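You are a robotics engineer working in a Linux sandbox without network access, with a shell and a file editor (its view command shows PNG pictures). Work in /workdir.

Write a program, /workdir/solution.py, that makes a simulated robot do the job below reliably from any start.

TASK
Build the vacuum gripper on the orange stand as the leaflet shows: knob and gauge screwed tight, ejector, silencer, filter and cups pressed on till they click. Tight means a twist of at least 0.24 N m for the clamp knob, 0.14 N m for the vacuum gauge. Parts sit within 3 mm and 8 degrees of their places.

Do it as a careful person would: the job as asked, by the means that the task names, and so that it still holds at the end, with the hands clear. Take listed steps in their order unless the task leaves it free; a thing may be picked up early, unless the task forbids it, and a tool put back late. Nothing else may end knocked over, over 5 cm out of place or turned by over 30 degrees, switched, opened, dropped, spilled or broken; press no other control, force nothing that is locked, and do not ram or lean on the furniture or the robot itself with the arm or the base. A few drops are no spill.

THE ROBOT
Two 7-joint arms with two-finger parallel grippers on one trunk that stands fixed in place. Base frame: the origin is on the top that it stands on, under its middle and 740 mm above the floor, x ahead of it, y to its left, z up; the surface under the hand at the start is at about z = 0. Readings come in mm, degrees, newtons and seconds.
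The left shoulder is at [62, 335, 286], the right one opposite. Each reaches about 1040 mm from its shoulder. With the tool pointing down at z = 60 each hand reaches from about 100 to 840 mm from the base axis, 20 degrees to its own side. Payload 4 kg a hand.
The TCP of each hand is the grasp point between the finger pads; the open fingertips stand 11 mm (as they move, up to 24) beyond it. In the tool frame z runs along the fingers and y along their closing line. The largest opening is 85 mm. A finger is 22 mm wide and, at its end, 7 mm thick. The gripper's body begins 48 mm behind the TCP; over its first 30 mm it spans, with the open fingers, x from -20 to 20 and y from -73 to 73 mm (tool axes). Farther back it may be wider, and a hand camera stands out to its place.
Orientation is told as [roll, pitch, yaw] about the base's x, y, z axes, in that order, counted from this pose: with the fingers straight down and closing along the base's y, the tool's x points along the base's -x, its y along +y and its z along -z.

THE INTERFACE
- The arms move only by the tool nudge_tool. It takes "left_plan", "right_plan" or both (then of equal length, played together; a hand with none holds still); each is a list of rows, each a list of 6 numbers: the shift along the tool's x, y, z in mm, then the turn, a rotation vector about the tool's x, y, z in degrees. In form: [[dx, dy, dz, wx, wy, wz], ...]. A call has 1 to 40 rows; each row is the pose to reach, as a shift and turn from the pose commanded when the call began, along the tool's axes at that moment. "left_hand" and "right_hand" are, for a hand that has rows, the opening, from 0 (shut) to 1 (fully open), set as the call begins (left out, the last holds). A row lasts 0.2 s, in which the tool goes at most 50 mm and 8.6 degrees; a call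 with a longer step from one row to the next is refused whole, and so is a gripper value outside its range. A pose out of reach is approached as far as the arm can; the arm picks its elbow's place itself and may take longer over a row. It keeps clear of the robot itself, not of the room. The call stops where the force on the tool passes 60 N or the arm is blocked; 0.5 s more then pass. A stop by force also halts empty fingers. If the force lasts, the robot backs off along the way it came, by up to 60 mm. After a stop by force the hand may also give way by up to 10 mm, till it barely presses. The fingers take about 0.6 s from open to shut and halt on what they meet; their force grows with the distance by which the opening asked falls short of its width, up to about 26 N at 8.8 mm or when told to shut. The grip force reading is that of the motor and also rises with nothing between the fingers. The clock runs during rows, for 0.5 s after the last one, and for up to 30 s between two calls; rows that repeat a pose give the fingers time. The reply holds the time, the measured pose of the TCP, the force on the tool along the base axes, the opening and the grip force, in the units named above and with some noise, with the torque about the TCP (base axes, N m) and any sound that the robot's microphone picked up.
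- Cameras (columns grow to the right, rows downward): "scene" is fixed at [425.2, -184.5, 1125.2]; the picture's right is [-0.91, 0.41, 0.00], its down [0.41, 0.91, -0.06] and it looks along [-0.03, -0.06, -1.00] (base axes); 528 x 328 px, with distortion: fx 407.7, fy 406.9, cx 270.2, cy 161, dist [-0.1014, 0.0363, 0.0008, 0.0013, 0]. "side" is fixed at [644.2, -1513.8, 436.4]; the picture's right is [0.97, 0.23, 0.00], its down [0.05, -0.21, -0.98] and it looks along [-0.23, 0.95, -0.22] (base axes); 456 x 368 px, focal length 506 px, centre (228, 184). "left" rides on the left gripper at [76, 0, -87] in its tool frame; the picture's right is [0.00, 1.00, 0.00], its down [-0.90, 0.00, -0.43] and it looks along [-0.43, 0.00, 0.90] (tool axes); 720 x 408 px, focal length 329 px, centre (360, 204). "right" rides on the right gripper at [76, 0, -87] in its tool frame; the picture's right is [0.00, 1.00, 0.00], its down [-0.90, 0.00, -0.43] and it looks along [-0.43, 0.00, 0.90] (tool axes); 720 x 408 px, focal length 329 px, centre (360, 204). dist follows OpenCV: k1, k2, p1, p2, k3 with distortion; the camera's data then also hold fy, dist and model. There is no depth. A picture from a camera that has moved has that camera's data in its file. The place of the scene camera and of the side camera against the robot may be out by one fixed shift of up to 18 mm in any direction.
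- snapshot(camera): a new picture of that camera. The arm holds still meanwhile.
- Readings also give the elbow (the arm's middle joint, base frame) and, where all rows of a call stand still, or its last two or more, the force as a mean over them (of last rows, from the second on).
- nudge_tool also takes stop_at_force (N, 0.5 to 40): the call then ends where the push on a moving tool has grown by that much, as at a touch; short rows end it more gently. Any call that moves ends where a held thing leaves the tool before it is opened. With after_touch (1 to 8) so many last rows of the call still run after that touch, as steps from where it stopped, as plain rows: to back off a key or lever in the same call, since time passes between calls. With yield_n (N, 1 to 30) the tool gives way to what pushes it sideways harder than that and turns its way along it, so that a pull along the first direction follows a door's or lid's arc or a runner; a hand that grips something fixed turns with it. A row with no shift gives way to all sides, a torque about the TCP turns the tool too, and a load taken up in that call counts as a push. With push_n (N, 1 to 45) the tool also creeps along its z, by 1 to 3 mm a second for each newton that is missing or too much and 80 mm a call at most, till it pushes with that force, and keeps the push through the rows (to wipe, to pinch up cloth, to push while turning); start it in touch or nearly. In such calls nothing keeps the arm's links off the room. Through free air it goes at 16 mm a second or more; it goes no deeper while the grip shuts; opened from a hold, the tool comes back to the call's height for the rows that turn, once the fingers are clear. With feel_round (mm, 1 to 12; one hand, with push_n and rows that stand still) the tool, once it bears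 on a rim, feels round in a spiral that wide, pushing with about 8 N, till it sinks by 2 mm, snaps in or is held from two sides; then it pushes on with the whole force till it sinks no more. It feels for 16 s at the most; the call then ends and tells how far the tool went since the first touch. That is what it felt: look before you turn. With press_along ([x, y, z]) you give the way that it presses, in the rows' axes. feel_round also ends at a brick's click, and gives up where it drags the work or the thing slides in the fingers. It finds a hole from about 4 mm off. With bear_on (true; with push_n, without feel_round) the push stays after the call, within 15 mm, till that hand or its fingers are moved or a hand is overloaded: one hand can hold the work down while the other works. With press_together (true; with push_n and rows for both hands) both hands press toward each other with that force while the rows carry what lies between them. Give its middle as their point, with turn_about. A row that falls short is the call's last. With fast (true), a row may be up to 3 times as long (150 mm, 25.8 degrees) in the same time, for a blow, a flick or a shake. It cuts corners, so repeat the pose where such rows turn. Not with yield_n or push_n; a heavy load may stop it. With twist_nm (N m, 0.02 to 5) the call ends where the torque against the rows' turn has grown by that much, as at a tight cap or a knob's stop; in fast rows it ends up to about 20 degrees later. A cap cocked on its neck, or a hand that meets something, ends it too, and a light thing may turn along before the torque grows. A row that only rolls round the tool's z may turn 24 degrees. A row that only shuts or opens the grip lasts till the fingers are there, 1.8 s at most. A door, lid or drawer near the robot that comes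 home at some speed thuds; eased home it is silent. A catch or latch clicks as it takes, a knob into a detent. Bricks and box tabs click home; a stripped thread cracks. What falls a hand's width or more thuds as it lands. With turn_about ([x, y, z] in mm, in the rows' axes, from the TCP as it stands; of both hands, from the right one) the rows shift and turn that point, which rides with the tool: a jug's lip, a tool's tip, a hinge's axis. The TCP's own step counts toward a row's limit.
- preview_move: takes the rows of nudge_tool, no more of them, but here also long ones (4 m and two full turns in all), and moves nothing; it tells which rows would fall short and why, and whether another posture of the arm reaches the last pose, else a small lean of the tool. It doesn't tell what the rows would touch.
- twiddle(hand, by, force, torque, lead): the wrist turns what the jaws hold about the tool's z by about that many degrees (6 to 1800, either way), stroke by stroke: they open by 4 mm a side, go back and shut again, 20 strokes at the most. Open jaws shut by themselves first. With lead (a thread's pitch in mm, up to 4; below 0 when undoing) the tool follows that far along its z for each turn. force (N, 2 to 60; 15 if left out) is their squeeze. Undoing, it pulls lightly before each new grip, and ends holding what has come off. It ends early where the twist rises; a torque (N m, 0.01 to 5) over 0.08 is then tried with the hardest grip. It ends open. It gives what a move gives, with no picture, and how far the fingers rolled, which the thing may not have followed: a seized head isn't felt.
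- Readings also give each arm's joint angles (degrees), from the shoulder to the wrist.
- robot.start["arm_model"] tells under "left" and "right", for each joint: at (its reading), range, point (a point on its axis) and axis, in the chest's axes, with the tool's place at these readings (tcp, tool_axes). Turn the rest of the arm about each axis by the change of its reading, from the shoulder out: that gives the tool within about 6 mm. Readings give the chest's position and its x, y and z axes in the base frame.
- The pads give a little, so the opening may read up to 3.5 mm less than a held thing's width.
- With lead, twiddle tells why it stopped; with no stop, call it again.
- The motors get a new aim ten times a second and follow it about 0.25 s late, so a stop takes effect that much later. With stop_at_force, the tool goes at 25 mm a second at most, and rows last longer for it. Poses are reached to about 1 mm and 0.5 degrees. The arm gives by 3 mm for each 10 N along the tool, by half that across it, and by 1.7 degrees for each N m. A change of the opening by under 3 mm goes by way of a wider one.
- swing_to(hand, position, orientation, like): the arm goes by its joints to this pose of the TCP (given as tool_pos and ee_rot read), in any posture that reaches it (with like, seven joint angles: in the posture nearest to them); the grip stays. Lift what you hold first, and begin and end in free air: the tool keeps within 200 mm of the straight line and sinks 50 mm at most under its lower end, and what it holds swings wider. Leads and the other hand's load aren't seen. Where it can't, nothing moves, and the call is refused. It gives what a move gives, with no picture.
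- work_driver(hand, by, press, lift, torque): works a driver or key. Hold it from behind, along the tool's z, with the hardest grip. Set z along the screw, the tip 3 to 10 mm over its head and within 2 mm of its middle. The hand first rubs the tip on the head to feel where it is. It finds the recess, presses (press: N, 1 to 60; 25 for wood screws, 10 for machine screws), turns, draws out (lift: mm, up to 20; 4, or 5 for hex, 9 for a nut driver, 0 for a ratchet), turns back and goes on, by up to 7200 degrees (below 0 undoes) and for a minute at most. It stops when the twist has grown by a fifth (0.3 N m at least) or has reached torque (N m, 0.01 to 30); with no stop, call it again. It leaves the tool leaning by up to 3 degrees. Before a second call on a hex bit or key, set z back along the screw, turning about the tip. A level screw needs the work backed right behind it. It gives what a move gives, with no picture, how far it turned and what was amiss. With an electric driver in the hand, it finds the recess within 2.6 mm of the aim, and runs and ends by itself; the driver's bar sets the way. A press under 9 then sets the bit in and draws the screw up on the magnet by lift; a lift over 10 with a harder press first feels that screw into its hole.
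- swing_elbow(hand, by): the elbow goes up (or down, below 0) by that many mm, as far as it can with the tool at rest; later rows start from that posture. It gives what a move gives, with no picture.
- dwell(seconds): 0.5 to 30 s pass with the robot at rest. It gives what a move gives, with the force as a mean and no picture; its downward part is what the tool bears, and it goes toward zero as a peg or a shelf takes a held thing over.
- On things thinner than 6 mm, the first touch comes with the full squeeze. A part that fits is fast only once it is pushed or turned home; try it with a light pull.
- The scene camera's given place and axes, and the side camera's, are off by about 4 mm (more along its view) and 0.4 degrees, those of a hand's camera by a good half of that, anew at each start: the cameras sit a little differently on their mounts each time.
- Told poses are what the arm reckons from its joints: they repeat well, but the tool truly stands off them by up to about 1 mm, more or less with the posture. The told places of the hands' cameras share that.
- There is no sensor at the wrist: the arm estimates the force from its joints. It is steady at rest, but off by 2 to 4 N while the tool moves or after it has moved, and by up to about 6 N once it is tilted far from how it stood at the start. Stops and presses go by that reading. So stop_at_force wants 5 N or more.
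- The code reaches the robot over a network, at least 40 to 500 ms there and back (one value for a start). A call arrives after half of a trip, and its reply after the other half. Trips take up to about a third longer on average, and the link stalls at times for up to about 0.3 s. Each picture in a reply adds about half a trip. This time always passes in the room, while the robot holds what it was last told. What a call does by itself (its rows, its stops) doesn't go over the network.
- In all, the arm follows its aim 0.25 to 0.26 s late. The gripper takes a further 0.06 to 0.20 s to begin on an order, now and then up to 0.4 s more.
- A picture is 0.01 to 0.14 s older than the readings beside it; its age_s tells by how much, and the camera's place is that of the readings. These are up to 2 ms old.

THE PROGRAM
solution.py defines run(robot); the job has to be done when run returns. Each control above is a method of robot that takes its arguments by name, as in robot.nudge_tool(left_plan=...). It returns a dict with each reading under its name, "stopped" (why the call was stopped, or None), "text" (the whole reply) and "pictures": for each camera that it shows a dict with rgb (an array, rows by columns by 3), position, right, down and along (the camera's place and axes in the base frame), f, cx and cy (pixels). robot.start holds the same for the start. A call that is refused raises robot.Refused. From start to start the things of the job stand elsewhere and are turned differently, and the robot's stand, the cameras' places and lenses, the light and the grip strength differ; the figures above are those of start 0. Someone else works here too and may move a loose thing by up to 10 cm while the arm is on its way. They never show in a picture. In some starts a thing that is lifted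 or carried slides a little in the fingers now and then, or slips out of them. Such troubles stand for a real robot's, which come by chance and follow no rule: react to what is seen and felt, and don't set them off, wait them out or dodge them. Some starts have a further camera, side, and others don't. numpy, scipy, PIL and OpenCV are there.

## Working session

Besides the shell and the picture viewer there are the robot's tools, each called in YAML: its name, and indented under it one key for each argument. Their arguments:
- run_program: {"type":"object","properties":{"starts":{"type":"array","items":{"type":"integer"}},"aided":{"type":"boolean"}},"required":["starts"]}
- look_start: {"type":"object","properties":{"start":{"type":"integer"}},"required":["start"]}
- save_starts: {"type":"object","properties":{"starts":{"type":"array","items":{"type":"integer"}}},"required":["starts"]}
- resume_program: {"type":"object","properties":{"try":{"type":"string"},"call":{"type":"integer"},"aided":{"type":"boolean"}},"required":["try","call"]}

Start 0 reads:
clock: 0.0
left_tool_pos: [543.3, -1.0, 290.9]
left_ee_rot: [0.0, -0.2, -0.2]
left_force: [0.0, 0.0, 0.0]
left_wrist_torque: [0.0, 0.0, 0.0]
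left_width: 85.0
left_grip_force: 0.1
left_joint angles: [26.4, 41.5, -19.3, 50.7, 12.8, 89.3, 138.9]
left_elbow: [310.9, 211.9, 602.2]
right_tool_pos: [416.8, -468.5, 367.3]
right_ee_rot: [-0.1, -0.1, 0.0]
right_force: [0.0, 0.0, 0.0]
right_wrist_torque: [0.0, 0.0, 0.0]
right_width: 85.0
right_grip_force: 0.1
right_joint angles: [26.9, 13.7, 62.6, 86.5, -12.1, 87.1, -144.3]
right_elbow: [157.7, -290.0, 693.2]
chest position: [-0.0, 0.1, 285.8]
chest axes: [[1.0, 0.0, 0.0], [0.0, 1.0, 0.0], [0.0, 0.0, 1.0]]
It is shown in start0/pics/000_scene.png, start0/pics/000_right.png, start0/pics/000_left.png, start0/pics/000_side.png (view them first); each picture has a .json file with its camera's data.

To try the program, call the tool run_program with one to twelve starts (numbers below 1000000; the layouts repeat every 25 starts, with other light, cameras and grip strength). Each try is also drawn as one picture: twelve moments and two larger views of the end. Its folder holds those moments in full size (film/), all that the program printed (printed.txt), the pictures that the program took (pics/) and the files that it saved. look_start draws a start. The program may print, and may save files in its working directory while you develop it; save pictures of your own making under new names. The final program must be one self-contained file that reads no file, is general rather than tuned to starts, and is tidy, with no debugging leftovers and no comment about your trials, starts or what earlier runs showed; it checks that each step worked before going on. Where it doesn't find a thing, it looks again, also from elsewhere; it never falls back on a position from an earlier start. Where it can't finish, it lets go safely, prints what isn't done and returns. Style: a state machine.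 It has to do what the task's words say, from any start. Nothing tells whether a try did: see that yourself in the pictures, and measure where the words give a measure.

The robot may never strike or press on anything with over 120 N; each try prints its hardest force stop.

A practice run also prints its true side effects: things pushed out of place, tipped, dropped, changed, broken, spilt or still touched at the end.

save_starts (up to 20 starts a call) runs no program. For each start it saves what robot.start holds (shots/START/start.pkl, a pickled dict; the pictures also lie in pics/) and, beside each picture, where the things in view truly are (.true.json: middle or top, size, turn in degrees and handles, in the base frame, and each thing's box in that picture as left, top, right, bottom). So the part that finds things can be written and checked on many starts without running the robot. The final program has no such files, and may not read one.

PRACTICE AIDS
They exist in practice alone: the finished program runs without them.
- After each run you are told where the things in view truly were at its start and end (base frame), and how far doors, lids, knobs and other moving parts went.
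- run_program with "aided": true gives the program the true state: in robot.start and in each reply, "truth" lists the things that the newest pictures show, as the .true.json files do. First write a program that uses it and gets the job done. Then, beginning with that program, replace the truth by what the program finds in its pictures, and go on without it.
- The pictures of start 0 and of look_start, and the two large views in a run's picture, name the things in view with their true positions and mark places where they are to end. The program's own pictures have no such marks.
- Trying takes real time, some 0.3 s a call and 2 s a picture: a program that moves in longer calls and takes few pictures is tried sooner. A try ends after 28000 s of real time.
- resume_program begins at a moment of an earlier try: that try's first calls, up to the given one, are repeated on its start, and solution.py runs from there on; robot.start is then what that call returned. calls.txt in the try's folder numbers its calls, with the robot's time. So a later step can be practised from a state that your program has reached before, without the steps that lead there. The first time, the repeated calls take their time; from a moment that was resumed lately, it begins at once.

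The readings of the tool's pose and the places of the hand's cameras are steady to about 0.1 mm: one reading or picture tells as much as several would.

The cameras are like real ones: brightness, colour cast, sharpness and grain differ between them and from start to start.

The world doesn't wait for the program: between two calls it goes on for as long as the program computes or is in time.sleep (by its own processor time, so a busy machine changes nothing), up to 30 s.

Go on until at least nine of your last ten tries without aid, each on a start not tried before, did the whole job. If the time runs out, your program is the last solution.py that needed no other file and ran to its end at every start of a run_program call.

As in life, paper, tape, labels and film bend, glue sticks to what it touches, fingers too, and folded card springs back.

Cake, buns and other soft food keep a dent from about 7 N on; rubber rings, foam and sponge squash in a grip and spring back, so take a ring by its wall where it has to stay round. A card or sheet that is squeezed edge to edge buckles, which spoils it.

```bash
cd /workdir; ls -laR . | head -50; nproc; free -g; python3 -c "import cv2, numpy, scipy; print(cv2.__version__, numpy.__version__, scipy.__version__)"; python3 --version
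```

```text
.:
total 16
drwxr-xr-x  4 agent agent 4096 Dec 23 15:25 .
drwxr-xr-x 22 root  root  4096 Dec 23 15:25 ..
drwxr-xr-x  2 agent agent 4096 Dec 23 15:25 pics
drwxr-xr-x  3 agent agent 4096 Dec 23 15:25 start0

./pics:
total 8
drwxr-xr-x 2 agent agent 4096 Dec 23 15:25 .
drwxr-xr-x 4 agent agent 4096 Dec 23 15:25 ..

./start0:
total 12
drwxr-xr-x 3 agent agent 4096 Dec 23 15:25 .
drwxr-xr-x 4 agent agent 4096 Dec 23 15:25 ..
drwxr-xr-x 2 agent agent 4096 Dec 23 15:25 pics

./start0/pics:
total 1272
drwxr-xr-x 2 agent agent   4096 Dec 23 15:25 .
drwxr-xr-x 3 agent agent   4096 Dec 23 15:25 ..
-rw-r--r-- 1 agent agent    191 Jan  1  1970 000_left.json
-rw-r--r-- 1 agent agent 420096 Jan  1  1970 000_left.png
-rw-r--r-- 1 agent agent    193 Jan  1  1970 000_right.json
-rw-r--r-- 1 agent agent 360155 Jan  1  1970 000_right.png
-rw-r--r-- 1 agent agent    275 Jan  1  1970 000_scene.json
-rw-r--r-- 1 agent agent 242044 Jan  1  1970 000_scene.png
-rw-r--r-- 1 agent agent    195 Jan  1  1970 000_side.json
-rw-r--r-- 1 agent agent 249249 Jan  1  1970 000_side.png
2
               total        used        free      shared  buff/cache   available
Mem:               3           0           3           0           0           3
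Swap:              0           0           0
4.12.0 2.3.5 1.16.1
Python 3.13.15
```

View /workdir/start0/pics/000_scene.png

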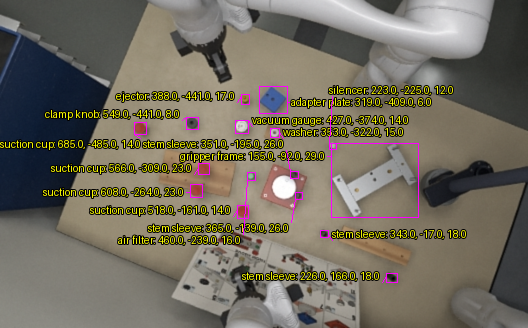

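View /workdir/start0/pics/000_right.png

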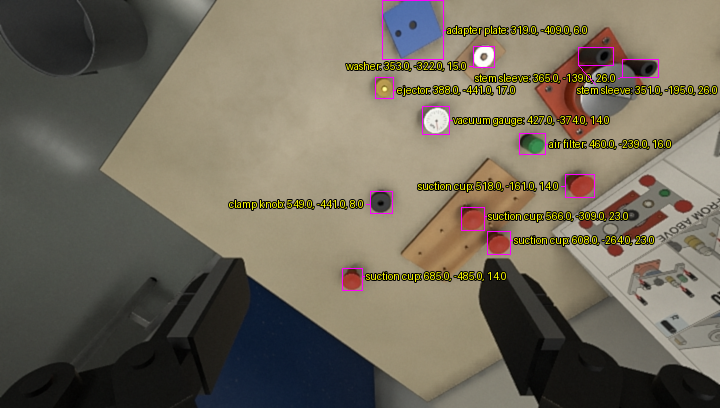

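View /workdir/start0/pics/000_left.png

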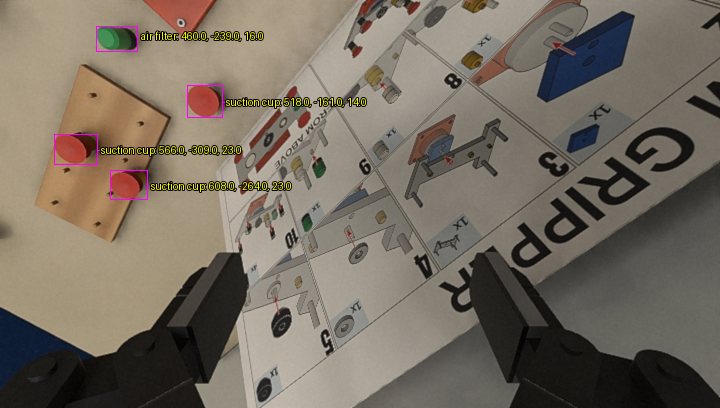

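View /workdir/start0/pics/000_side.png

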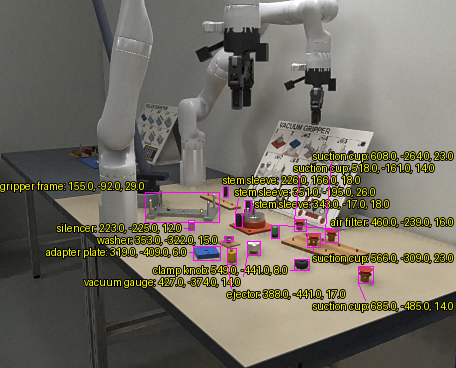

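save_starts:
  starts: [0,1,2,3,4,5,6,7,8,9,10,11,12,13,14,15,16,17,18,19]

```text
shots/0: start.pkl, pics/000_scene.true.json, pics/000_right.true.json, pics/000_left.true.json, pics/000_side.true.json
shots/1: start.pkl, pics/000_scene.true.json, pics/000_right.true.json, pics/000_left.true.json, pics/000_side.true.json
shots/2: start.pkl, pics/000_scene.true.json, pics/000_right.true.json, pics/000_left.true.json, pics/000_side.true.json
shots/3: start.pkl, pics/000_scene.true.json, pics/000_right.true.json, pics/000_left.true.json, pics/000_side.true.json
shots/4: start.pkl, pics/000_scene.true.json, pics/000_right.true.json, pics/000_left.true.json, pics/000_side.true.json
shots/5: start.pkl, pics/000_scene.true.json, pics/000_right.true.json, pics/000_left.true.json, pics/000_side.true.json
shots/6: start.pkl, pics/000_scene.true.json, pics/000_right.true.json, pics/000_left.true.json, pics/000_side.true.json
shots/7: start.pkl, pics/000_scene.true.json, pics/000_right.true.json, pics/000_left.true.json, pics/000_side.true.json
shots/8: start.pkl, pics/000_scene.true.json, pics/000_right.true.json, pics/000_left.true.json, pics/000_side.true.json
shots/9: start.pkl, pics/000_scene.true.json, pics/000_right.true.json, pics/000_left.true.json, pics/000_side.true.json
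shots/10: start.pkl, pics/000_scene.true.json, pics/000_right.true.json, pics/000_left.true.json, pics/000_side.true.json
shots/11: start.pkl, pics/000_scene.true.json, pics/000_right.true.json, pics/000_left.true.json, pics/000_side.true.json
shots/12: start.pkl, pics/000_scene.true.json, pics/000_right.true.json, pics/000_left.true.json, pics/000_side.true.json
shots/13: start.pkl, pics/000_scene.true.json, pics/000_right.true.json, pics/000_left.true.json, pics/000_side.true.json
shots/14: start.pkl, pics/000_scene.true.json, pics/000_right.true.json, pics/000_left.true.json, pics/000_side.true.json
shots/15: start.pkl, pics/000_scene.true.json, pics/000_right.true.json, pics/000_left.true.json, pics/000_side.true.json
shots/16: start.pkl, pics/000_scene.true.json, pics/000_right.true.json, pics/000_left.true.json, pics/000_side.true.json
shots/17: start.pkl, pics/000_scene.true.json, pics/000_right.true.json, pics/000_left.true.json, pics/000_side.true.json
shots/18: start.pkl, pics/000_scene.true.json, pics/000_right.true.json, pics/000_left.true.json, pics/000_side.true.json
shots/19: start.pkl, pics/000_scene.true.json, pics/000_right.true.json, pics/000_left.true.json, pics/000_side.true.json
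```

```bash
cd /workdir; cat start0/pics/*.json; ls -R shots | head -40
```

```text
{"position": [466.4, -2.0, 378.7], "right": [0.0054, 1.0, 0.0007], "down": [0.9019, -0.005, 0.4318], "along": [0.4318, -0.0017, -0.9019], "f": 329.0, "cx": 360.0, "cy": 204.0, "age_s": 0.016}{"position": [340.7, -468.2, 454.7], "right": [0.0022, 1.0, 0.0002], "down": [0.9027, -0.002, 0.4303], "along": [0.4302, -0.0008, -0.9027], "f": 329.0, "cx": 360.0, "cy": 204.0, "age_s": 0.038}{"position": [425.2, -184.5, 1125.2], "right": [-0.9114, 0.4116, 0.0], "down": [0.4108, 0.9096, -0.0618], "along": [-0.0254, -0.0563, -0.9981], "f": 407.7, "cx": 270.2, "cy": 161.0, "fy": 406.9, "dist": [-0.1014, 0.0363, 0.0008, 0.0013, 0], "model": "radial", "age_s": 0.086}{"position": [644.2, -1513.8, 436.4], "right": [0.9728, 0.2315, 0.0], "down": [0.0507, -0.213, -0.9757], "along": [-0.2259, 0.9492, -0.2189], "f": 505.5, "cx": 228.0, "cy": 184.0, "age_s": 0.087}shots:
0
1
10
11
12
13
14
15
16
17
18
19
2
3
4
5
6
7
8
9

shots/0:
pics
start.pkl

shots/0/pics:
000_left.json
000_left.png
000_left.true.json
000_right.json
000_right.png
000_right.true.json
000_scene.json
000_scene.png
000_scene.true.json
000_side.json
000_side.png
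000_side.true.json
```

save_starts:
  starts: [20,21,22,23,24]

```text
shots/20: start.pkl, pics/000_scene.true.json, pics/000_right.true.json, pics/000_left.true.json, pics/000_side.true.json
shots/21: start.pkl, pics/000_scene.true.json, pics/000_right.true.json, pics/000_left.true.json, pics/000_side.true.json
shots/22: start.pkl, pics/000_scene.true.json, pics/000_right.true.json, pics/000_left.true.json, pics/000_side.true.json
shots/23: start.pkl, pics/000_scene.true.json, pics/000_right.true.json, pics/000_left.true.json, pics/000_side.true.json
shots/24: start.pkl, pics/000_scene.true.json, pics/000_right.true.json, pics/000_left.true.json, pics/000_side.true.json
```

```bash
cd /workdir; cat shots/0/pics/000_scene.true.json; echo; python3 -c "
import pickle
s=pickle.load(open('shots/0/start.pkl','rb'))
for k,v in s.items():
    if k=='pictures':
        for c,p in v.items(): print(c,{a:(b if a!='rgb' else b.shape) for a,b in p.items()})
    else: print(k,repr(v))
"
```

```text
{"time_s": 0.0, "things": [{"name": "adapter plate", "centre": [319.0, -409.0, 6.0], "size": [54.0, 54.0, 12.0], "yaw": 28.0, "tilt": 0, "foot_top_z": [0.0, 12.0], "box": [259, 86, 287, 113]}, {"name": "gripper frame", "centre": [155.0, -92.0, 29.0], "size": [202.0, 122.0, 58.0], "yaw": 5.0, "tilt": 0, "foot_top_z": [0.0, 58.0], "box": [331, 143, 418, 217]}, {"name": "washer", "centre": [353.0, -322.0, 15.0], "size": [24.0, 24.0, 4.0], "yaw": -41.0, "tilt": 0, "foot_top_z": [13.0, 17.0], "box": [270, 128, 279, 137]}, {"name": "stem sleeve", "centre": [365.0, -139.0, 26.0], "size": [18.0, 18.0, 36.0], "yaw": 89.0, "tilt": 0, "foot_top_z": [8.0, 44.0], "box": [295, 192, 302, 199]}, {"name": "stem sleeve", "centre": [343.0, -17.0, 18.0], "size": [18.0, 18.0, 36.0], "yaw": 80.0, "tilt": 0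, "foot_top_z": [0.0, 36.0], "box": [320, 230, 328, 237]}, {"name": "stem sleeve", "centre": [351.0, -195.0, 26.0], "size": [18.0, 18.0, 36.0], "yaw": 156.0, "tilt": 0, "foot_top_z": [8.0, 44.0], "box": [290, 171, 298, 178]}, {"name": "stem sleeve", "centre": [226.0, 166.0, 18.0], "size": [18.0, 18.0, 36.0], "yaw": -135.0, "tilt": 0, "foot_top_z": [0.0, 36.0], "box": [386, 273, 397, 282]}, {"name": "clamp knob", "centre": [549.0, -441.0, 8.0], "size": [32.0, 32.0, 16.0], "yaw": 160.0, "tilt": 0, "foot_top_z": [0.0, 16.0], "box": [186, 117, 198, 129]}, {"name": "vacuum gauge", "centre": [427.0, -374.0, 14.0], "size": [33.0, 33.0, 27.0], "yaw": 57.0, "tilt": 0, "foot_top_z": [0.0, 27.0], "box": [235, 120, 248, 133]}, {"name": "ejector", "centre": [388.0, -441.0, 17.0], "size": [22.0, 22.0, 34.0], "yaw": 42.0, "tilt": 0, "foot_top_z": [0.0, 34.0], "box": [241, 94, 249, 104]}, {"name": "silencer", "centre": [223.0, -225.0, 12.0], "size": [16.0, 16.0, 24.0], "yaw": -78.0, "tilt": 0, "foot_top_z": [0.0, 24.0], "box": [329, 143, 336, 149]}, {"name": "air filter", "centre": [460.0, -239.0, 16.0], "size": [21.0, 21.0, 32.0], "yaw": -180.0, "tilt": 0, "foot_top_z": [0.0, 32.0], "box": [247, 172, 255, 180]}, {"name": "suction cup", "centre": [566.0, -309.0, 23.0], "size": [32.0, 32.0, 27.0], "yaw": -153.0, "tilt": 0, "foot_top_z": [9.0, 36.0], "box": [198, 163, 209, 174]}, {"name": "suction cup", "centre": [685.0, -485.0, 14.0], "size": [32.0, 32.0, 27.0], "yaw": 78.0, "tilt": 0, "foot_top_z": [0.0, 27.0], "box": [134, 122, 146, 134]}, {"name": "suction cup", "centre": [518.0, -161.0, 14.0], "size": [32.0, 32.0, 27.0], "yaw": -29.0, "tilt": 0, "foot_top_z": [0.0, 27.0], "box": [237, 205, 248, 218]}, {"name": "suction cup", "centre": [608.0, -264.0, 23.0], "size": [32.0, 32.0, 27.0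], "yaw": 57.0, "tilt": 0, "foot_top_z": [9.0, 36.0], "box": [190, 184, 202, 197]}]}
stopped None
text 'clock: 0.0\nleft_tool_pos: [543.3, -1.0, 290.9]\nleft_ee_rot: [0.0, -0.2, -0.2]\nleft_force: [0.0, 0.0, 0.0]\nleft_wrist_torque: [0.0, 0.0, 0.0]\nleft_width: 85.0\nleft_grip_force: 0.1\nleft_joint angles: [26.4, 41.5, -19.3, 50.7, 12.8, 89.3, 138.9]\nleft_elbow: [310.9, 211.9, 602.2]\nright_tool_pos: [416.8, -468.5, 367.3]\nright_ee_rot: [-0.1, -0.1, 0.0]\nright_force: [0.0, 0.0, 0.0]\nright_wrist_torque: [0.0, 0.0, 0.0]\nright_width: 85.0\nright_grip_force: 0.1\nright_joint angles: [26.9, 13.7, 62.6, 86.5, -12.1, 87.1, -144.3]\nright_elbow: [157.7, -290.0, 693.2]\nchest position: [-0.0, 0.1, 285.8]\nchest axes: [[1.0, 0.0, 0.0], [0.0, 1.0, 0.0], [0.0, 0.0, 1.0]]'
clock 0.0
left_tool_pos [543.3, -1.0, 290.9]
left_ee_rot [0.0, -0.2, -0.2]
left_force [0.0, 0.0, 0.0]
left_wrist_torque [0.0, 0.0, 0.0]
left_width 85.0
left_grip_force 0.1
left_joint angles [26.4, 41.5, -19.3, 50.7, 12.8, 89.3, 138.9]
left_elbow [310.9, 211.9, 602.2]
right_tool_pos [416.8, -468.5, 367.3]
right_ee_rot [-0.1, -0.1, 0.0]
right_force [0.0, 0.0, 0.0]
right_wrist_torque [0.0, 0.0, 0.0]
right_width 85.0
right_grip_force 0.1
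right_joint angles [26.9, 13.7, 62.6, 86.5, -12.1, 87.1, -144.3]
right_elbow [157.7, -290.0, 693.2]
chest position [-0.0, 0.1, 285.8]
chest axes [[1.0, 0.0, 0.0], [0.0, 1.0, 0.0], [0.0, 0.0, 1.0]]
scene {'position': array([ 425.2, -184.5, 1125.2]), 'right': array([-0.9114,  0.4116,  0.    ]), 'down': array([ 0.4108,  0.9096, -0.0618]), 'along': array([-0.0254, -0.0563, -0.9981]), 'f': 407.7, 'cx': 270.2, 'cy': 161.0, 'fy': 406.9, 'dist': array([-0.1014,  0.0363,  0.0008,  0.0013,  0.    ]), 'model': 'radial', 'age_s': 0.086, 'rgb': (328, 528, 3)}
right {'position': array([ 340.7, -468.2,  454.7]), 'right': array([2.2e-03, 1.0e+00, 2.0e-04]), 'down': array([ 0.9027, -0.002 ,  0.4303]), 'along': array([ 4.302e-01, -8.000e-04, -9.027e-01]), 'f': 329.0, 'cx': 360.0, 'cy': 204.0, 'age_s': 0.038, 'rgb': (408, 720, 3)}
left {'position': array([466.4,  -2. , 378.7]), 'right': array([5.4e-03, 1.0e+00, 7.0e-04]), 'down': array([ 0.9019, -0.005 ,  0.4318]), 'along': array([ 0.4318, -0.0017, -0.9019]), 'f': 329.0, 'cx': 360.0, 'cy': 204.0, 'age_s': 0.016, 'rgb': (408, 720, 3)}
side {'position': array([  644.2, -1513.8,   436.4]), 'right': array([0.9728, 0.2315, 0.    ]), 'down': array([ 0.0507, -0.213 , -0.9757]), 'along': array([-0.2259,  0.9492, -0.2189]), 'f': 505.5, 'cx': 228.0, 'cy': 184.0, 'age_s': 0.087, 'rgb': (368, 456, 3)}
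arm_model {'left': {'at': [26.45, 41.5, -19.34, 50.73, 12.76, 89.29, 138.88], 'range': [[-175.0, 175.0], [-126.0, 126.0], [-175.0, 175.0], [2.0, 145.0], [-175.0, 175.0], [-117.0, 117.0], [-175.0, 175.0]], 'point': [[60.0, 330.0, -128.3], [62.4, 334.8, 0.0], [190.1, 278.4, 157.6], [310.8, 211.7, 316.5], [463.3, 69.4, 315.8], [542.7, -0.6, 314.8], [543.1, -0.8, 147.3]], 'axis': [[0.0, 0.0, -1.0], [0.4454, 0.8953, 0.0], [0.5933, -0.2951, 0.7489], [0.6423, 0.7344, -0.2195], [0.7512, -0.66, -0.0101], [0.6601, 0.7512, 0.0014], [0.0027, -0.0005, -1.0]], 'slides': [False, False, False, False, False, False, False], 'tcp': [543.4, -0.9, 5.3], 'tool_axes': [[-1.0, 0.0033, -0.0027], [0.0033, 1.0, -0.0004], [0.0027, -0.0005, -1.0]]}, 'right': {'at': [26.87, 13.68, 62.63, 86.46, -12.13, 87.12, -144.32], 'range': [[-175.0, 175.0], [-126.0, 126.0], [-175.0, 175.0], [2.0, 145.0], [-175.0, 175.0], [-117.0, 117.0], [-175.0, 175.0]], 'point': [[60.0, -330.0, -128.3], [62.4, -334.8, 0.0], [109.7, -318.0, 204.4], [157.7, -290.4, 407.5], [330.3, -406.7, 396.1], [416.4, -468.3, 390.9], [416.7, -468.3, 223.5]], 'axis': [[0.0, 0.0, 1.0], [-0.452, 0.892, 0.0], [-0.211, -0.1069, -0.9716], [0.562, 0.8001, -0.21], [-0.8113, 0.5826, 0.0486], [0.5833, 0.8123, -0.0001], [-0.0013, 0.001, 1.0]], 'slides': [False, False, False, False, False, False, False], 'tcp': [416.9, -468.5, 81.4], 'tool_axes': [[-1.0, 0.0001, -0.0013], [0.0001, 1.0, -0.001], [0.0013, -0.001, -1.0]]}}
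```

```bash
cd /workdir; mkdir -p tmp; cat > tmp/mont.py <<'E'
import pickle, cv2, numpy as np, sys
def load(s): return pickle.load(open(f'shots/{s}/start.pkl','rb'))
for g in range(0,25,6):
    ims=[]
    for s in range(g,min(g+6,25)):
        im=load(s)['pictures']['scene']['rgb']
        im=cv2.resize(im,(792,492),interpolation=cv2.INTER_CUBIC).copy()
        cv2.putText(im,str(s),(5,25),0,0.9,(255,255,0),2)
        ims.append(im)
    while len(ims)<6: ims.append(np.zeros_like(ims[0]))
    M=np.vstack([np.hstack(ims[i:i+2]) for i in (0,2,4)])
    cv2.imwrite(f'tmp/scene_{g}.png',M[...,::-1])
for s in range(25):
    st=load(s); print(s,{c:p['rgb'].shape for c,p in st['pictures'].items()}, st['left_tool_pos'], st['right_tool_pos'], st['chest position'], st['pictures']['scene']['position'], st['pictures']['left']['f'])
E
python3 tmp/mont.py
```

```text
0 {'scene': (328, 528, 3), 'right': (408, 720, 3), 'left': (408, 720, 3), 'side': (368, 456, 3)} [543.3, -1.0, 290.9] [416.8, -468.5, 367.3] [-0.0, 0.1, 285.8] [ 425.2 -184.5 1125.2] 329.0
1 {'scene': (328, 528, 3), 'right': (408, 720, 3), 'left': (408, 720, 3), 'side': (368, 456, 3)} [459.2, -23.3, 380.7] [349.5, -528.0, 380.7] [0.0, 0.0, 285.8] [ 125.5  -51.3 1085.8] 329.0
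2 {'scene': (328, 528, 3), 'right': (408, 720, 3), 'left': (408, 720, 3), 'side': (368, 456, 3)} [453.6, -74.2, 380.9] [347.9, -522.5, 347.5] [0.2, 0.1, 285.8] [ -16.3    2.5 1061.3] 329.0
3 {'scene': (328, 528, 3), 'right': (408, 720, 3), 'left': (408, 720, 3), 'side': (368, 456, 3)} [345.6, 148.2, 371.5] [418.0, -191.7, 361.4] [-0.0, 0.0, 285.9] [  -8.4  -36.2 1070.2] 329.0
4 {'scene': (328, 528, 3), 'right': (408, 720, 3), 'left': (408, 720, 3), 'side': (368, 456, 3)} [539.9, 61.3, 331.9] [378.9, -261.1, 334.5] [-0.0, 0.1, 285.8] [  44.5 -119.6 1112.5] 329.0
5 {'scene': (328, 528, 3), 'right': (408, 720, 3), 'left': (408, 720, 3), 'side': (368, 456, 3)} [542.9, -12.4, 306.0] [432.9, -453.4, 291.9] [-0.1, 0.2, 285.7] [ -10.9   86.8 1091.6] 329.0
6 {'scene': (328, 528, 3), 'right': (408, 720, 3), 'left': (408, 720, 3), 'side': (368, 456, 3)} [540.1, 66.8, 289.8] [507.0, -361.9, 289.1] [0.1, 0.0, 285.9] [ -83.9   81.2 1100.6] 329.0
7 {'scene': (328, 528, 3), 'right': (408, 720, 3), 'left': (408, 720, 3), 'side': (368, 456, 3)} [458.7, -33.9, 381.2] [457.4, -424.6, 300.2] [0.1, 0.0, 285.9] [  45.5  -51.7 1075.2] 329.0
8 {'scene': (328, 528, 3), 'right': (408, 720, 3), 'left': (408, 720, 3), 'side': (368, 456, 3)} [459.8, -12.5, 380.6] [447.8, -587.6, 276.1] [0.1, 0.0, 285.9] [ 271.4 -190.2 1163.9] 329.0
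9 {'scene': (328, 528, 3), 'right': (408, 720, 3), 'left': (408, 720, 3), 'side': (368, 456, 3)} [457.8, -41.6, 380.5] [433.4, -551.2, 284.6] [-0.1, -0.0, 285.7] [  38.3  -14.7 1089.5] 329.0
10 {'scene': (328, 528, 3), 'right': (408, 720, 3), 'left': (408, 720, 3), 'side': (368, 456, 3)} [541.6, -46.4, 284.4] [426.7, -581.3, 298.3] [-0.0, -0.0, 285.9] [ 478.2 -245.9 1081.6] 329.0
11 {'scene': (328, 528, 3), 'right': (408, 720, 3), 'left': (408, 720, 3), 'side': (368, 456, 3)} [457.1, -48.5, 380.4] [370.3, -445.2, 359.1] [-0.0, 0.2, 285.6] [ -76.6  -55.4 1119.7] 329.0
12 {'scene': (328, 528, 3), 'right': (408, 720, 3), 'left': (408, 720, 3), 'side': (368, 456, 3)} [452.6, 84.9, 286.7] [380.1, -258.9, 360.9] [-0.1, 0.1, 285.6] [  46.  -139.2 1113.8] 329.0
13 {'scene': (328, 528, 3), 'right': (408, 720, 3), 'left': (408, 720, 3), 'side': (368, 456, 3)} [424.6, 174.8, 277.9] [440.6, -130.9, 309.0] [-0.1, -0.1, 285.6] [ 488.7   43.5 1075.9] 329.0
14 {'scene': (328, 528, 3), 'right': (408, 720, 3), 'left': (408, 720, 3), 'side': (368, 456, 3)} [541.8, 42.2, 280.2] [516.9, -357.1, 284.2] [0.2, 0.1, 285.9] [  41.9  187.4 1093.8] 329.0
15 {'scene': (328, 528, 3), 'right': (408, 720, 3), 'left': (408, 720, 3), 'side': (368, 456, 3)} [452.2, 85.4, 295.0] [442.6, -315.2, 305.0] [0.0, -0.1, 285.6] [  46.6  -51.4 1049.6] 329.0
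16 {'scene': (328, 528, 3), 'right': (408, 720, 3), 'left': (408, 720, 3), 'side': (368, 456, 3)} [403.1, 422.9, 344.8] [375.5, -23.3, 333.9] [0.2, -0.1, 285.8] [ -65.4  218.4 1056.8] 329.0
17 {'scene': (328, 528, 3), 'right': (408, 720, 3), 'left': (408, 720, 3), 'side': (368, 456, 3)} [452.7, 80.0, 350.2] [395.4, -373.1, 336.2] [0.0, 0.1, 285.8] [  96.8  -55.3 1089.1] 329.0
18 {'scene': (328, 528, 3), 'right': (408, 720, 3), 'left': (408, 720, 3), 'side': (368, 456, 3)} [496.5, 221.1, 305.7] [356.4, -120.7, 377.7] [0.0, -0.1, 285.8] [ 18.7 243.6 984.8] 329.0
19 {'scene': (328, 528, 3), 'right': (408, 720, 3), 'left': (408, 720, 3), 'side': (368, 456, 3)} [538.9, -71.1, 285.7] [422.7, -449.9, 325.2] [0.1, -0.0, 285.7] [  71.3   23.5 1038.5] 329.0
20 {'scene': (328, 528, 3), 'right': (408, 720, 3), 'left': (408, 720, 3), 'side': (368, 456, 3)} [540.9, -53.2, 300.6] [423.6, -542.4, 327.6] [0.1, -0.1, 285.7] [ 664.4 -476.  1072.2] 329.0
21 {'scene': (328, 528, 3), 'right': (408, 720, 3), 'left': (408, 720, 3), 'side': (368, 456, 3)} [459.8, -1.6, 381.1] [338.1, -311.2, 371.0] [0.1, 0.1, 285.9] [ -69.7  -67.8 1092.9] 329.0
22 {'scene': (328, 528, 3), 'right': (408, 720, 3), 'left': (408, 720, 3), 'side': (368, 456, 3)} [368.5, 72.4, 354.3] [371.4, -271.5, 339.4] [-0.2, 0.0, 285.7] [ -12.4 -239.5 1079.2] 329.0
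23 {'scene': (328, 528, 3), 'right': (408, 720, 3), 'left': (408, 720, 3), 'side': (368, 456, 3)} [542.9, -18.8, 303.5] [428.4, -457.8, 347.0] [-0.3, -0.1, 285.9] [ 455.3  -20.7 1090.3] 329.0
24 {'scene': (328, 528, 3), 'right': (408, 720, 3), 'left': (408, 720, 3), 'side': (368, 456, 3)} [541.1, -47.0, 286.9] [386.2, -530.7, 369.9] [-0.0, -0.0, 285.9] [ -52.   -29.9 1066.5] 329.0
```

View /workdir/tmp/scene_0.png

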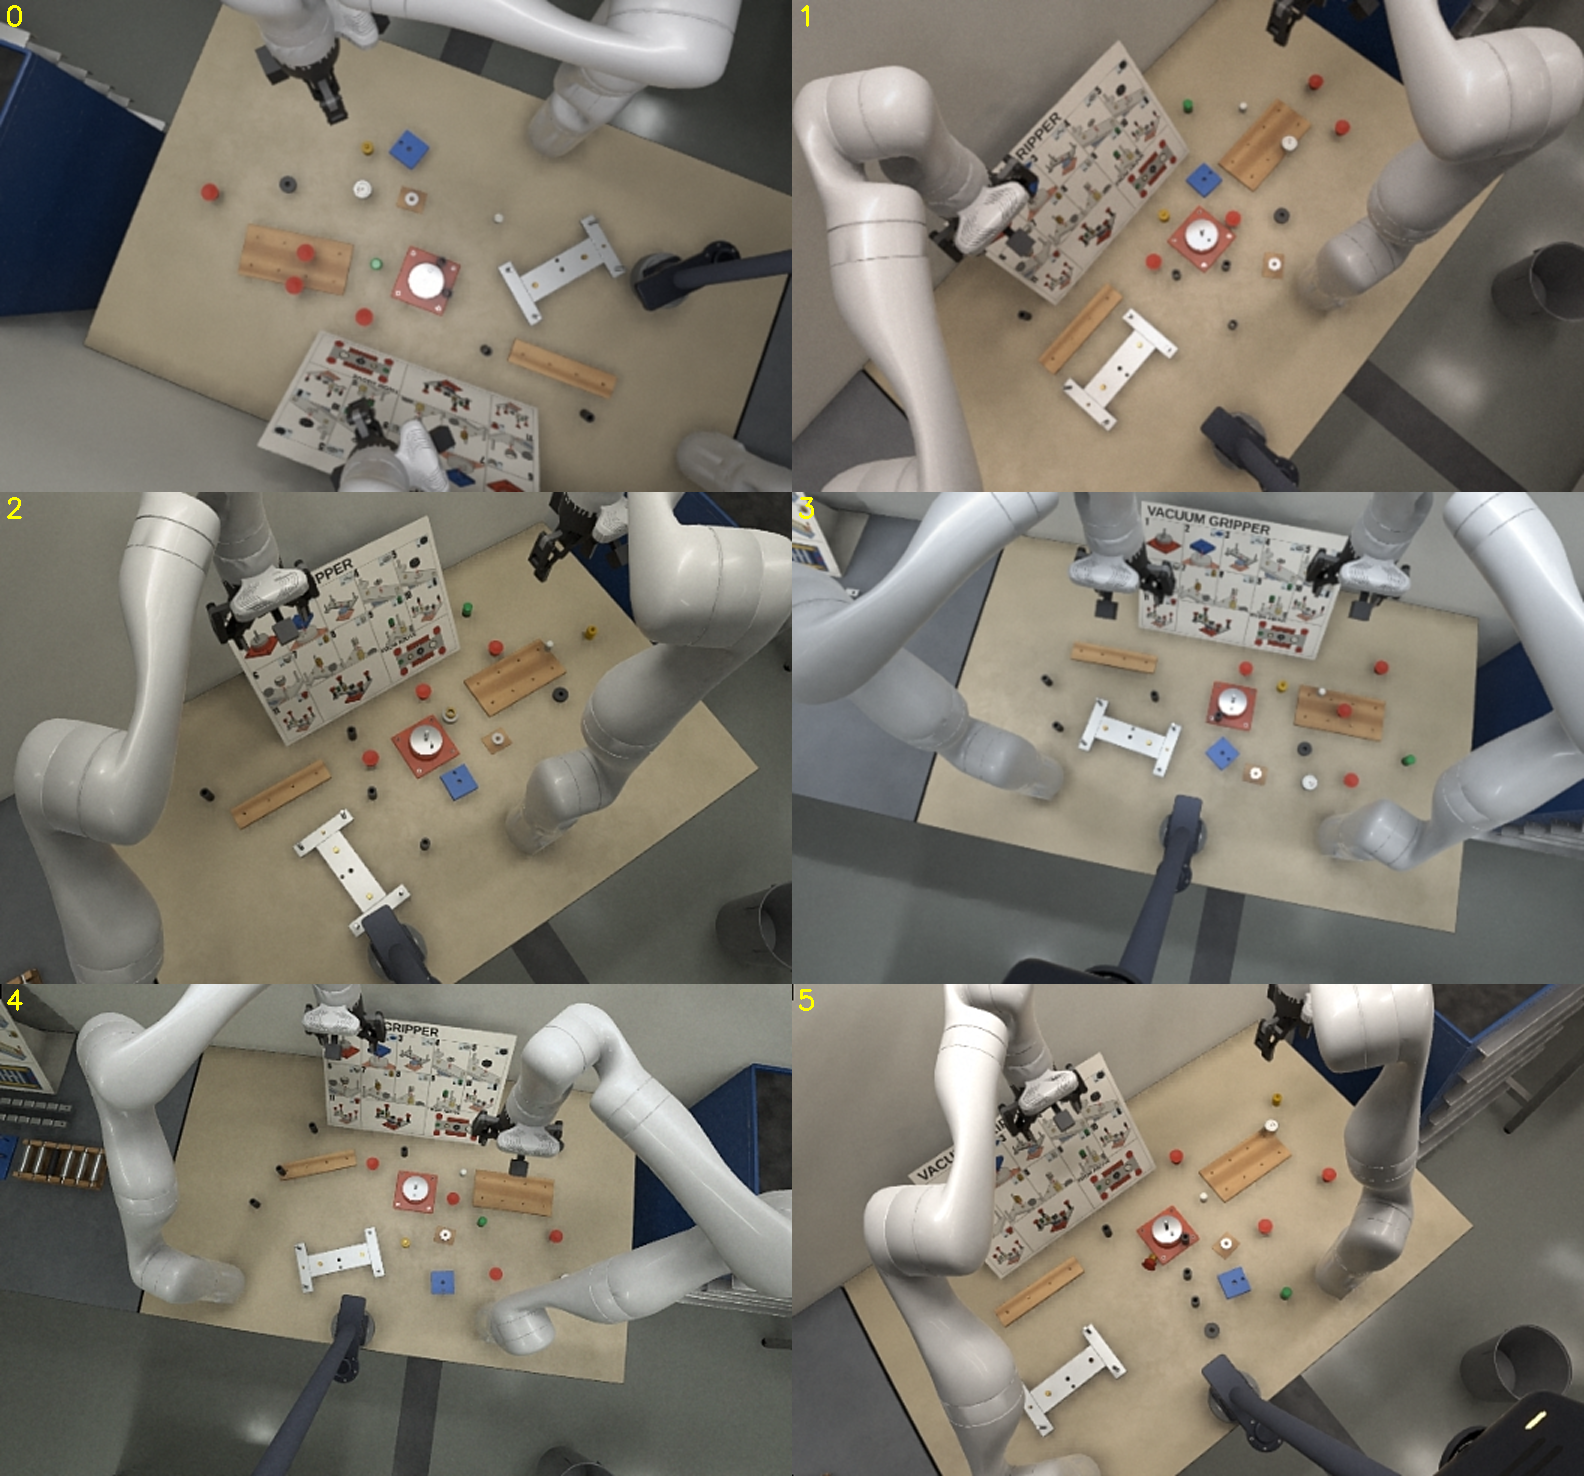

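View /workdir/tmp/scene_6.png

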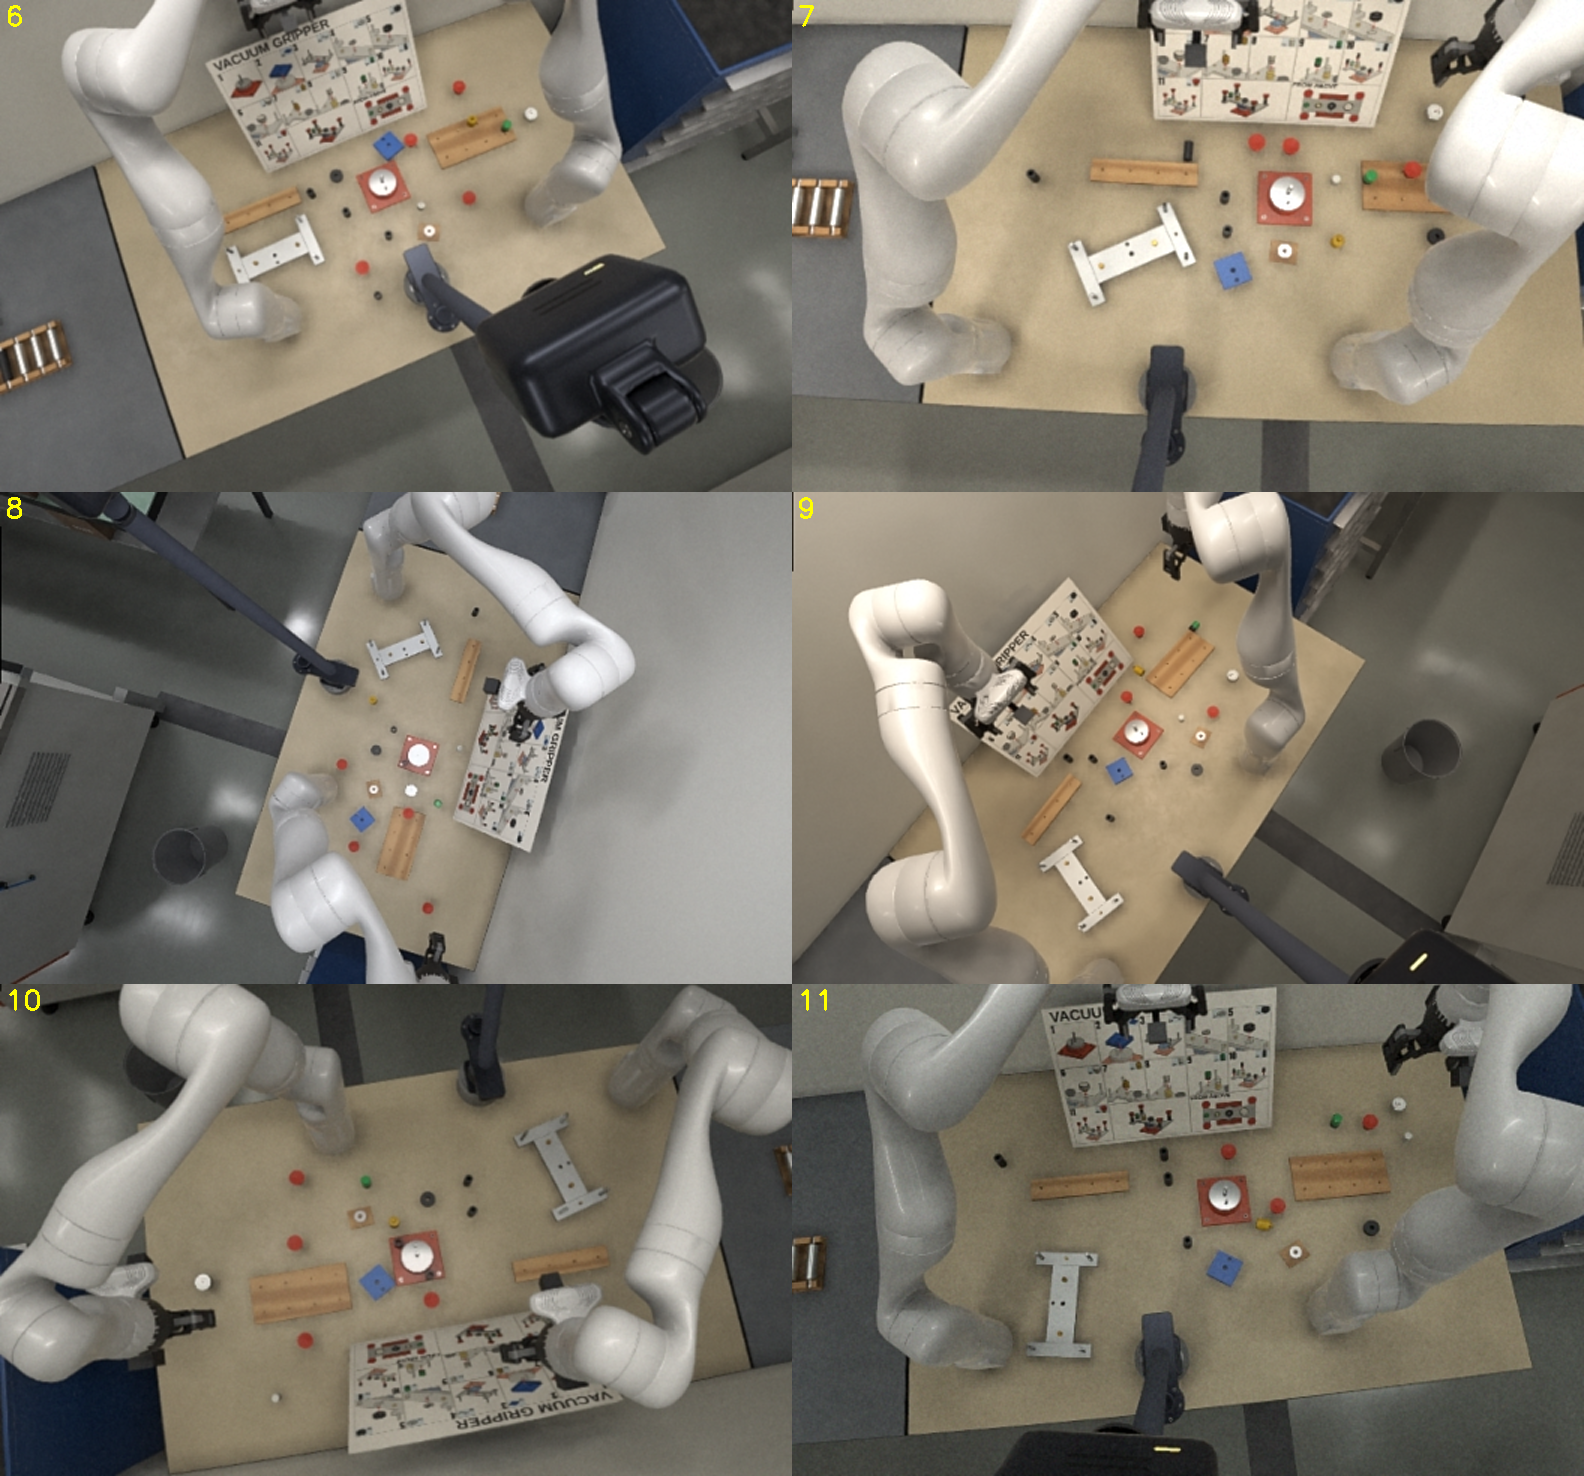

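```bash
cd /workdir; cat > tmp/truth.py <<'E'
import json,glob
def truth(s):
    out=[]
    for c in ('scene','left','right','side'):
        try: T=json.load(open(f'/workdir/shots/{s}/pics/000_{c}.true.json'))['things']
        except FileNotFoundError: continue
        for t in T:
            if not any(o['name']==t['name'] and o['centre']==t['centre'] for o in out): out.append(t)
    return out
if __name__=='__main__':
    for s in range(25):
        T=truth(s)
        print(s,len(T),[ (t['name'],t['centre'],t['tilt'],t['foot_top_z']) for t in T if t['tilt']!=0 or t['foot_top_z'][0]!=0 and t['name']!='washer'])
    keys=set()
    for s in range(25):
        for t in truth(s): keys|=set(t); keys.add(t['name'])
    print(keys)
E
python3 tmp/truth.py
```

```text
0 16 [('stem sleeve', [365.0, -139.0, 26.0], 0, [8.0, 44.0]), ('stem sleeve', [351.0, -195.0, 26.0], 0, [8.0, 44.0]), ('suction cup', [566.0, -309.0, 23.0], 0, [9.0, 36.0]), ('suction cup', [608.0, -264.0, 23.0], 0, [9.0, 36.0])]
1 16 [('vacuum gauge', [292.0, -516.0, 23.0], 0, [9.0, 36.0])]
2 16 [('vacuum gauge', [330.0, -327.0, 14.0], 180, [0.0, 27.0]), ('silencer', [351.0, -592.0, 21.0], 0, [9.0, 33.0])]
3 16 [('stem sleeve', [265.0, -25.0, 26.0], 0, [8.0, 44.0]), ('silencer', [368.0, -242.0, 21.0], 0, [9.0, 33.0]), ('suction cup', [332.0, -297.0, 23.0], 0, [9.0, 36.0])]
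4 16 [('stem sleeve', [355.0, 241.0, 27.0], 0, [9.0, 45.0])]
5 16 [('stem sleeve', [313.0, -120.0, 26.0], 0, [8.0, 44.0]), ('vacuum gauge', [414.0, -443.0, 23.0], 0, [9.0, 36.0]), ('suction cup', [322.0, -35.0, 12.0], 75, [-11.0, 35.0])]
6 16 [('ejector', [315.0, -257.0, 26.0], 0, [9.0, 43.0]), ('air filter', [270.0, -327.0, 25.0], 0, [9.0, 41.0])]
7 16 [('stem sleeve', [436.0, -18.0, 8.0], 90, [-3.0, 20.0]), ('air filter', [393.0, -354.0, 25.0], 0, [9.0, 41.0]), ('suction cup', [408.0, -432.0, 23.0], 0, [9.0, 36.0])]
8 16 [('stem sleeve', [270.0, -183.0, 26.0], 0, [8.0, 44.0]), ('suction cup', [322.0, -318.0, 23.0], 0, [9.0, 36.0])]
9 16 [('ejector', [467.0, -349.0, 11.0], 90, [-3.0, 24.0]), ('air filter', [419.0, -555.0, 10.0], 90, [-5.0, 25.0])]
10 16 [('stem sleeve', [393.0, -181.0, 26.0], 0, [8.0, 44.0]), ('stem sleeve', [319.0, -232.0, 26.0], 0, [8.0, 44.0])]
11 16 [('ejector', [241.0, -225.0, 11.0], 90, [-4.0, 26.0])]
12 16 [('stem sleeve', [371.0, 181.0, 27.0], 0, [9.0, 45.0]), ('ejector', [389.0, -291.0, 26.0], 0, [9.0, 43.0])]
13 16 [('air filter', [32.0, -126.0, 10.0], 90, [-3.0, 23.0]), ('suction cup', [167.0, -6.0, 23.0], 0, [9.0, 36.0])]
14 16 [('stem sleeve', [236.0, -7.0, 8.0], 90, [-3.0, 20.0]), ('stem sleeve', [448.0, 297.0, 27.0], 0, [9.0, 45.0]), ('suction cup', [380.0, -383.0, 23.0], 0, [9.0, 36.0])]
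15 16 [('stem sleeve', [413.0, 184.0, 27.0], 0, [9.0, 45.0]), ('suction cup', [434.0, -400.0, 23.0], 0, [9.0, 36.0])]
16 16 [('air filter', [91.0, -110.0, 25.0], 0, [9.0, 41.0])]
17 16 [('stem sleeve', [463.0, 41.0, 8.0], 90, [-3.0, 20.0])]
18 16 [('stem sleeve', [290.0, 140.0, 26.0], 0, [8.0, 44.0]), ('vacuum gauge', [125.0, -68.0, 23.0], 0, [9.0, 36.0]), ('suction cup', [257.0, 102.0, 22.0], 0, [8.0, 35.0])]
19 16 [('ejector', [359.0, -251.0, 26.0], 19, [5.0, 47.0]), ('suction cup', [360.0, -523.0, 23.0], 0, [9.0, 36.0]), ('suction cup', [346.0, -418.0, 23.0], 0, [9.0, 36.0])]
20 16 []
21 16 [('stem sleeve', [443.0, 48.0, 27.0], 0, [9.0, 45.0]), ('suction cup', [391.0, -63.0, 22.0], 0, [8.0, 35.0])]
22 16 []
23 16 [('air filter', [374.0, -158.0, 10.0], 90, [-3.0, 23.0])]
24 16 [('stem sleeve', [267.0, 275.0, 8.0], 90, [-3.0, 20.0]), ('silencer', [345.0, -309.0, 8.0], 90, [-2.0, 18.0]), ('suction cup', [212.0, -149.0, 22.0], 0, [8.0, 35.0])]
{'leaflet', 'adapter plate', 'tilt', 'centre', 'stem sleeve', 'silencer', 'size', 'air filter', 'foot_top_z', 'suction cup', 'name', 'clamp knob', 'vacuum gauge', 'washer', 'ejector', 'yaw', 'box', 'gripper frame'}
```

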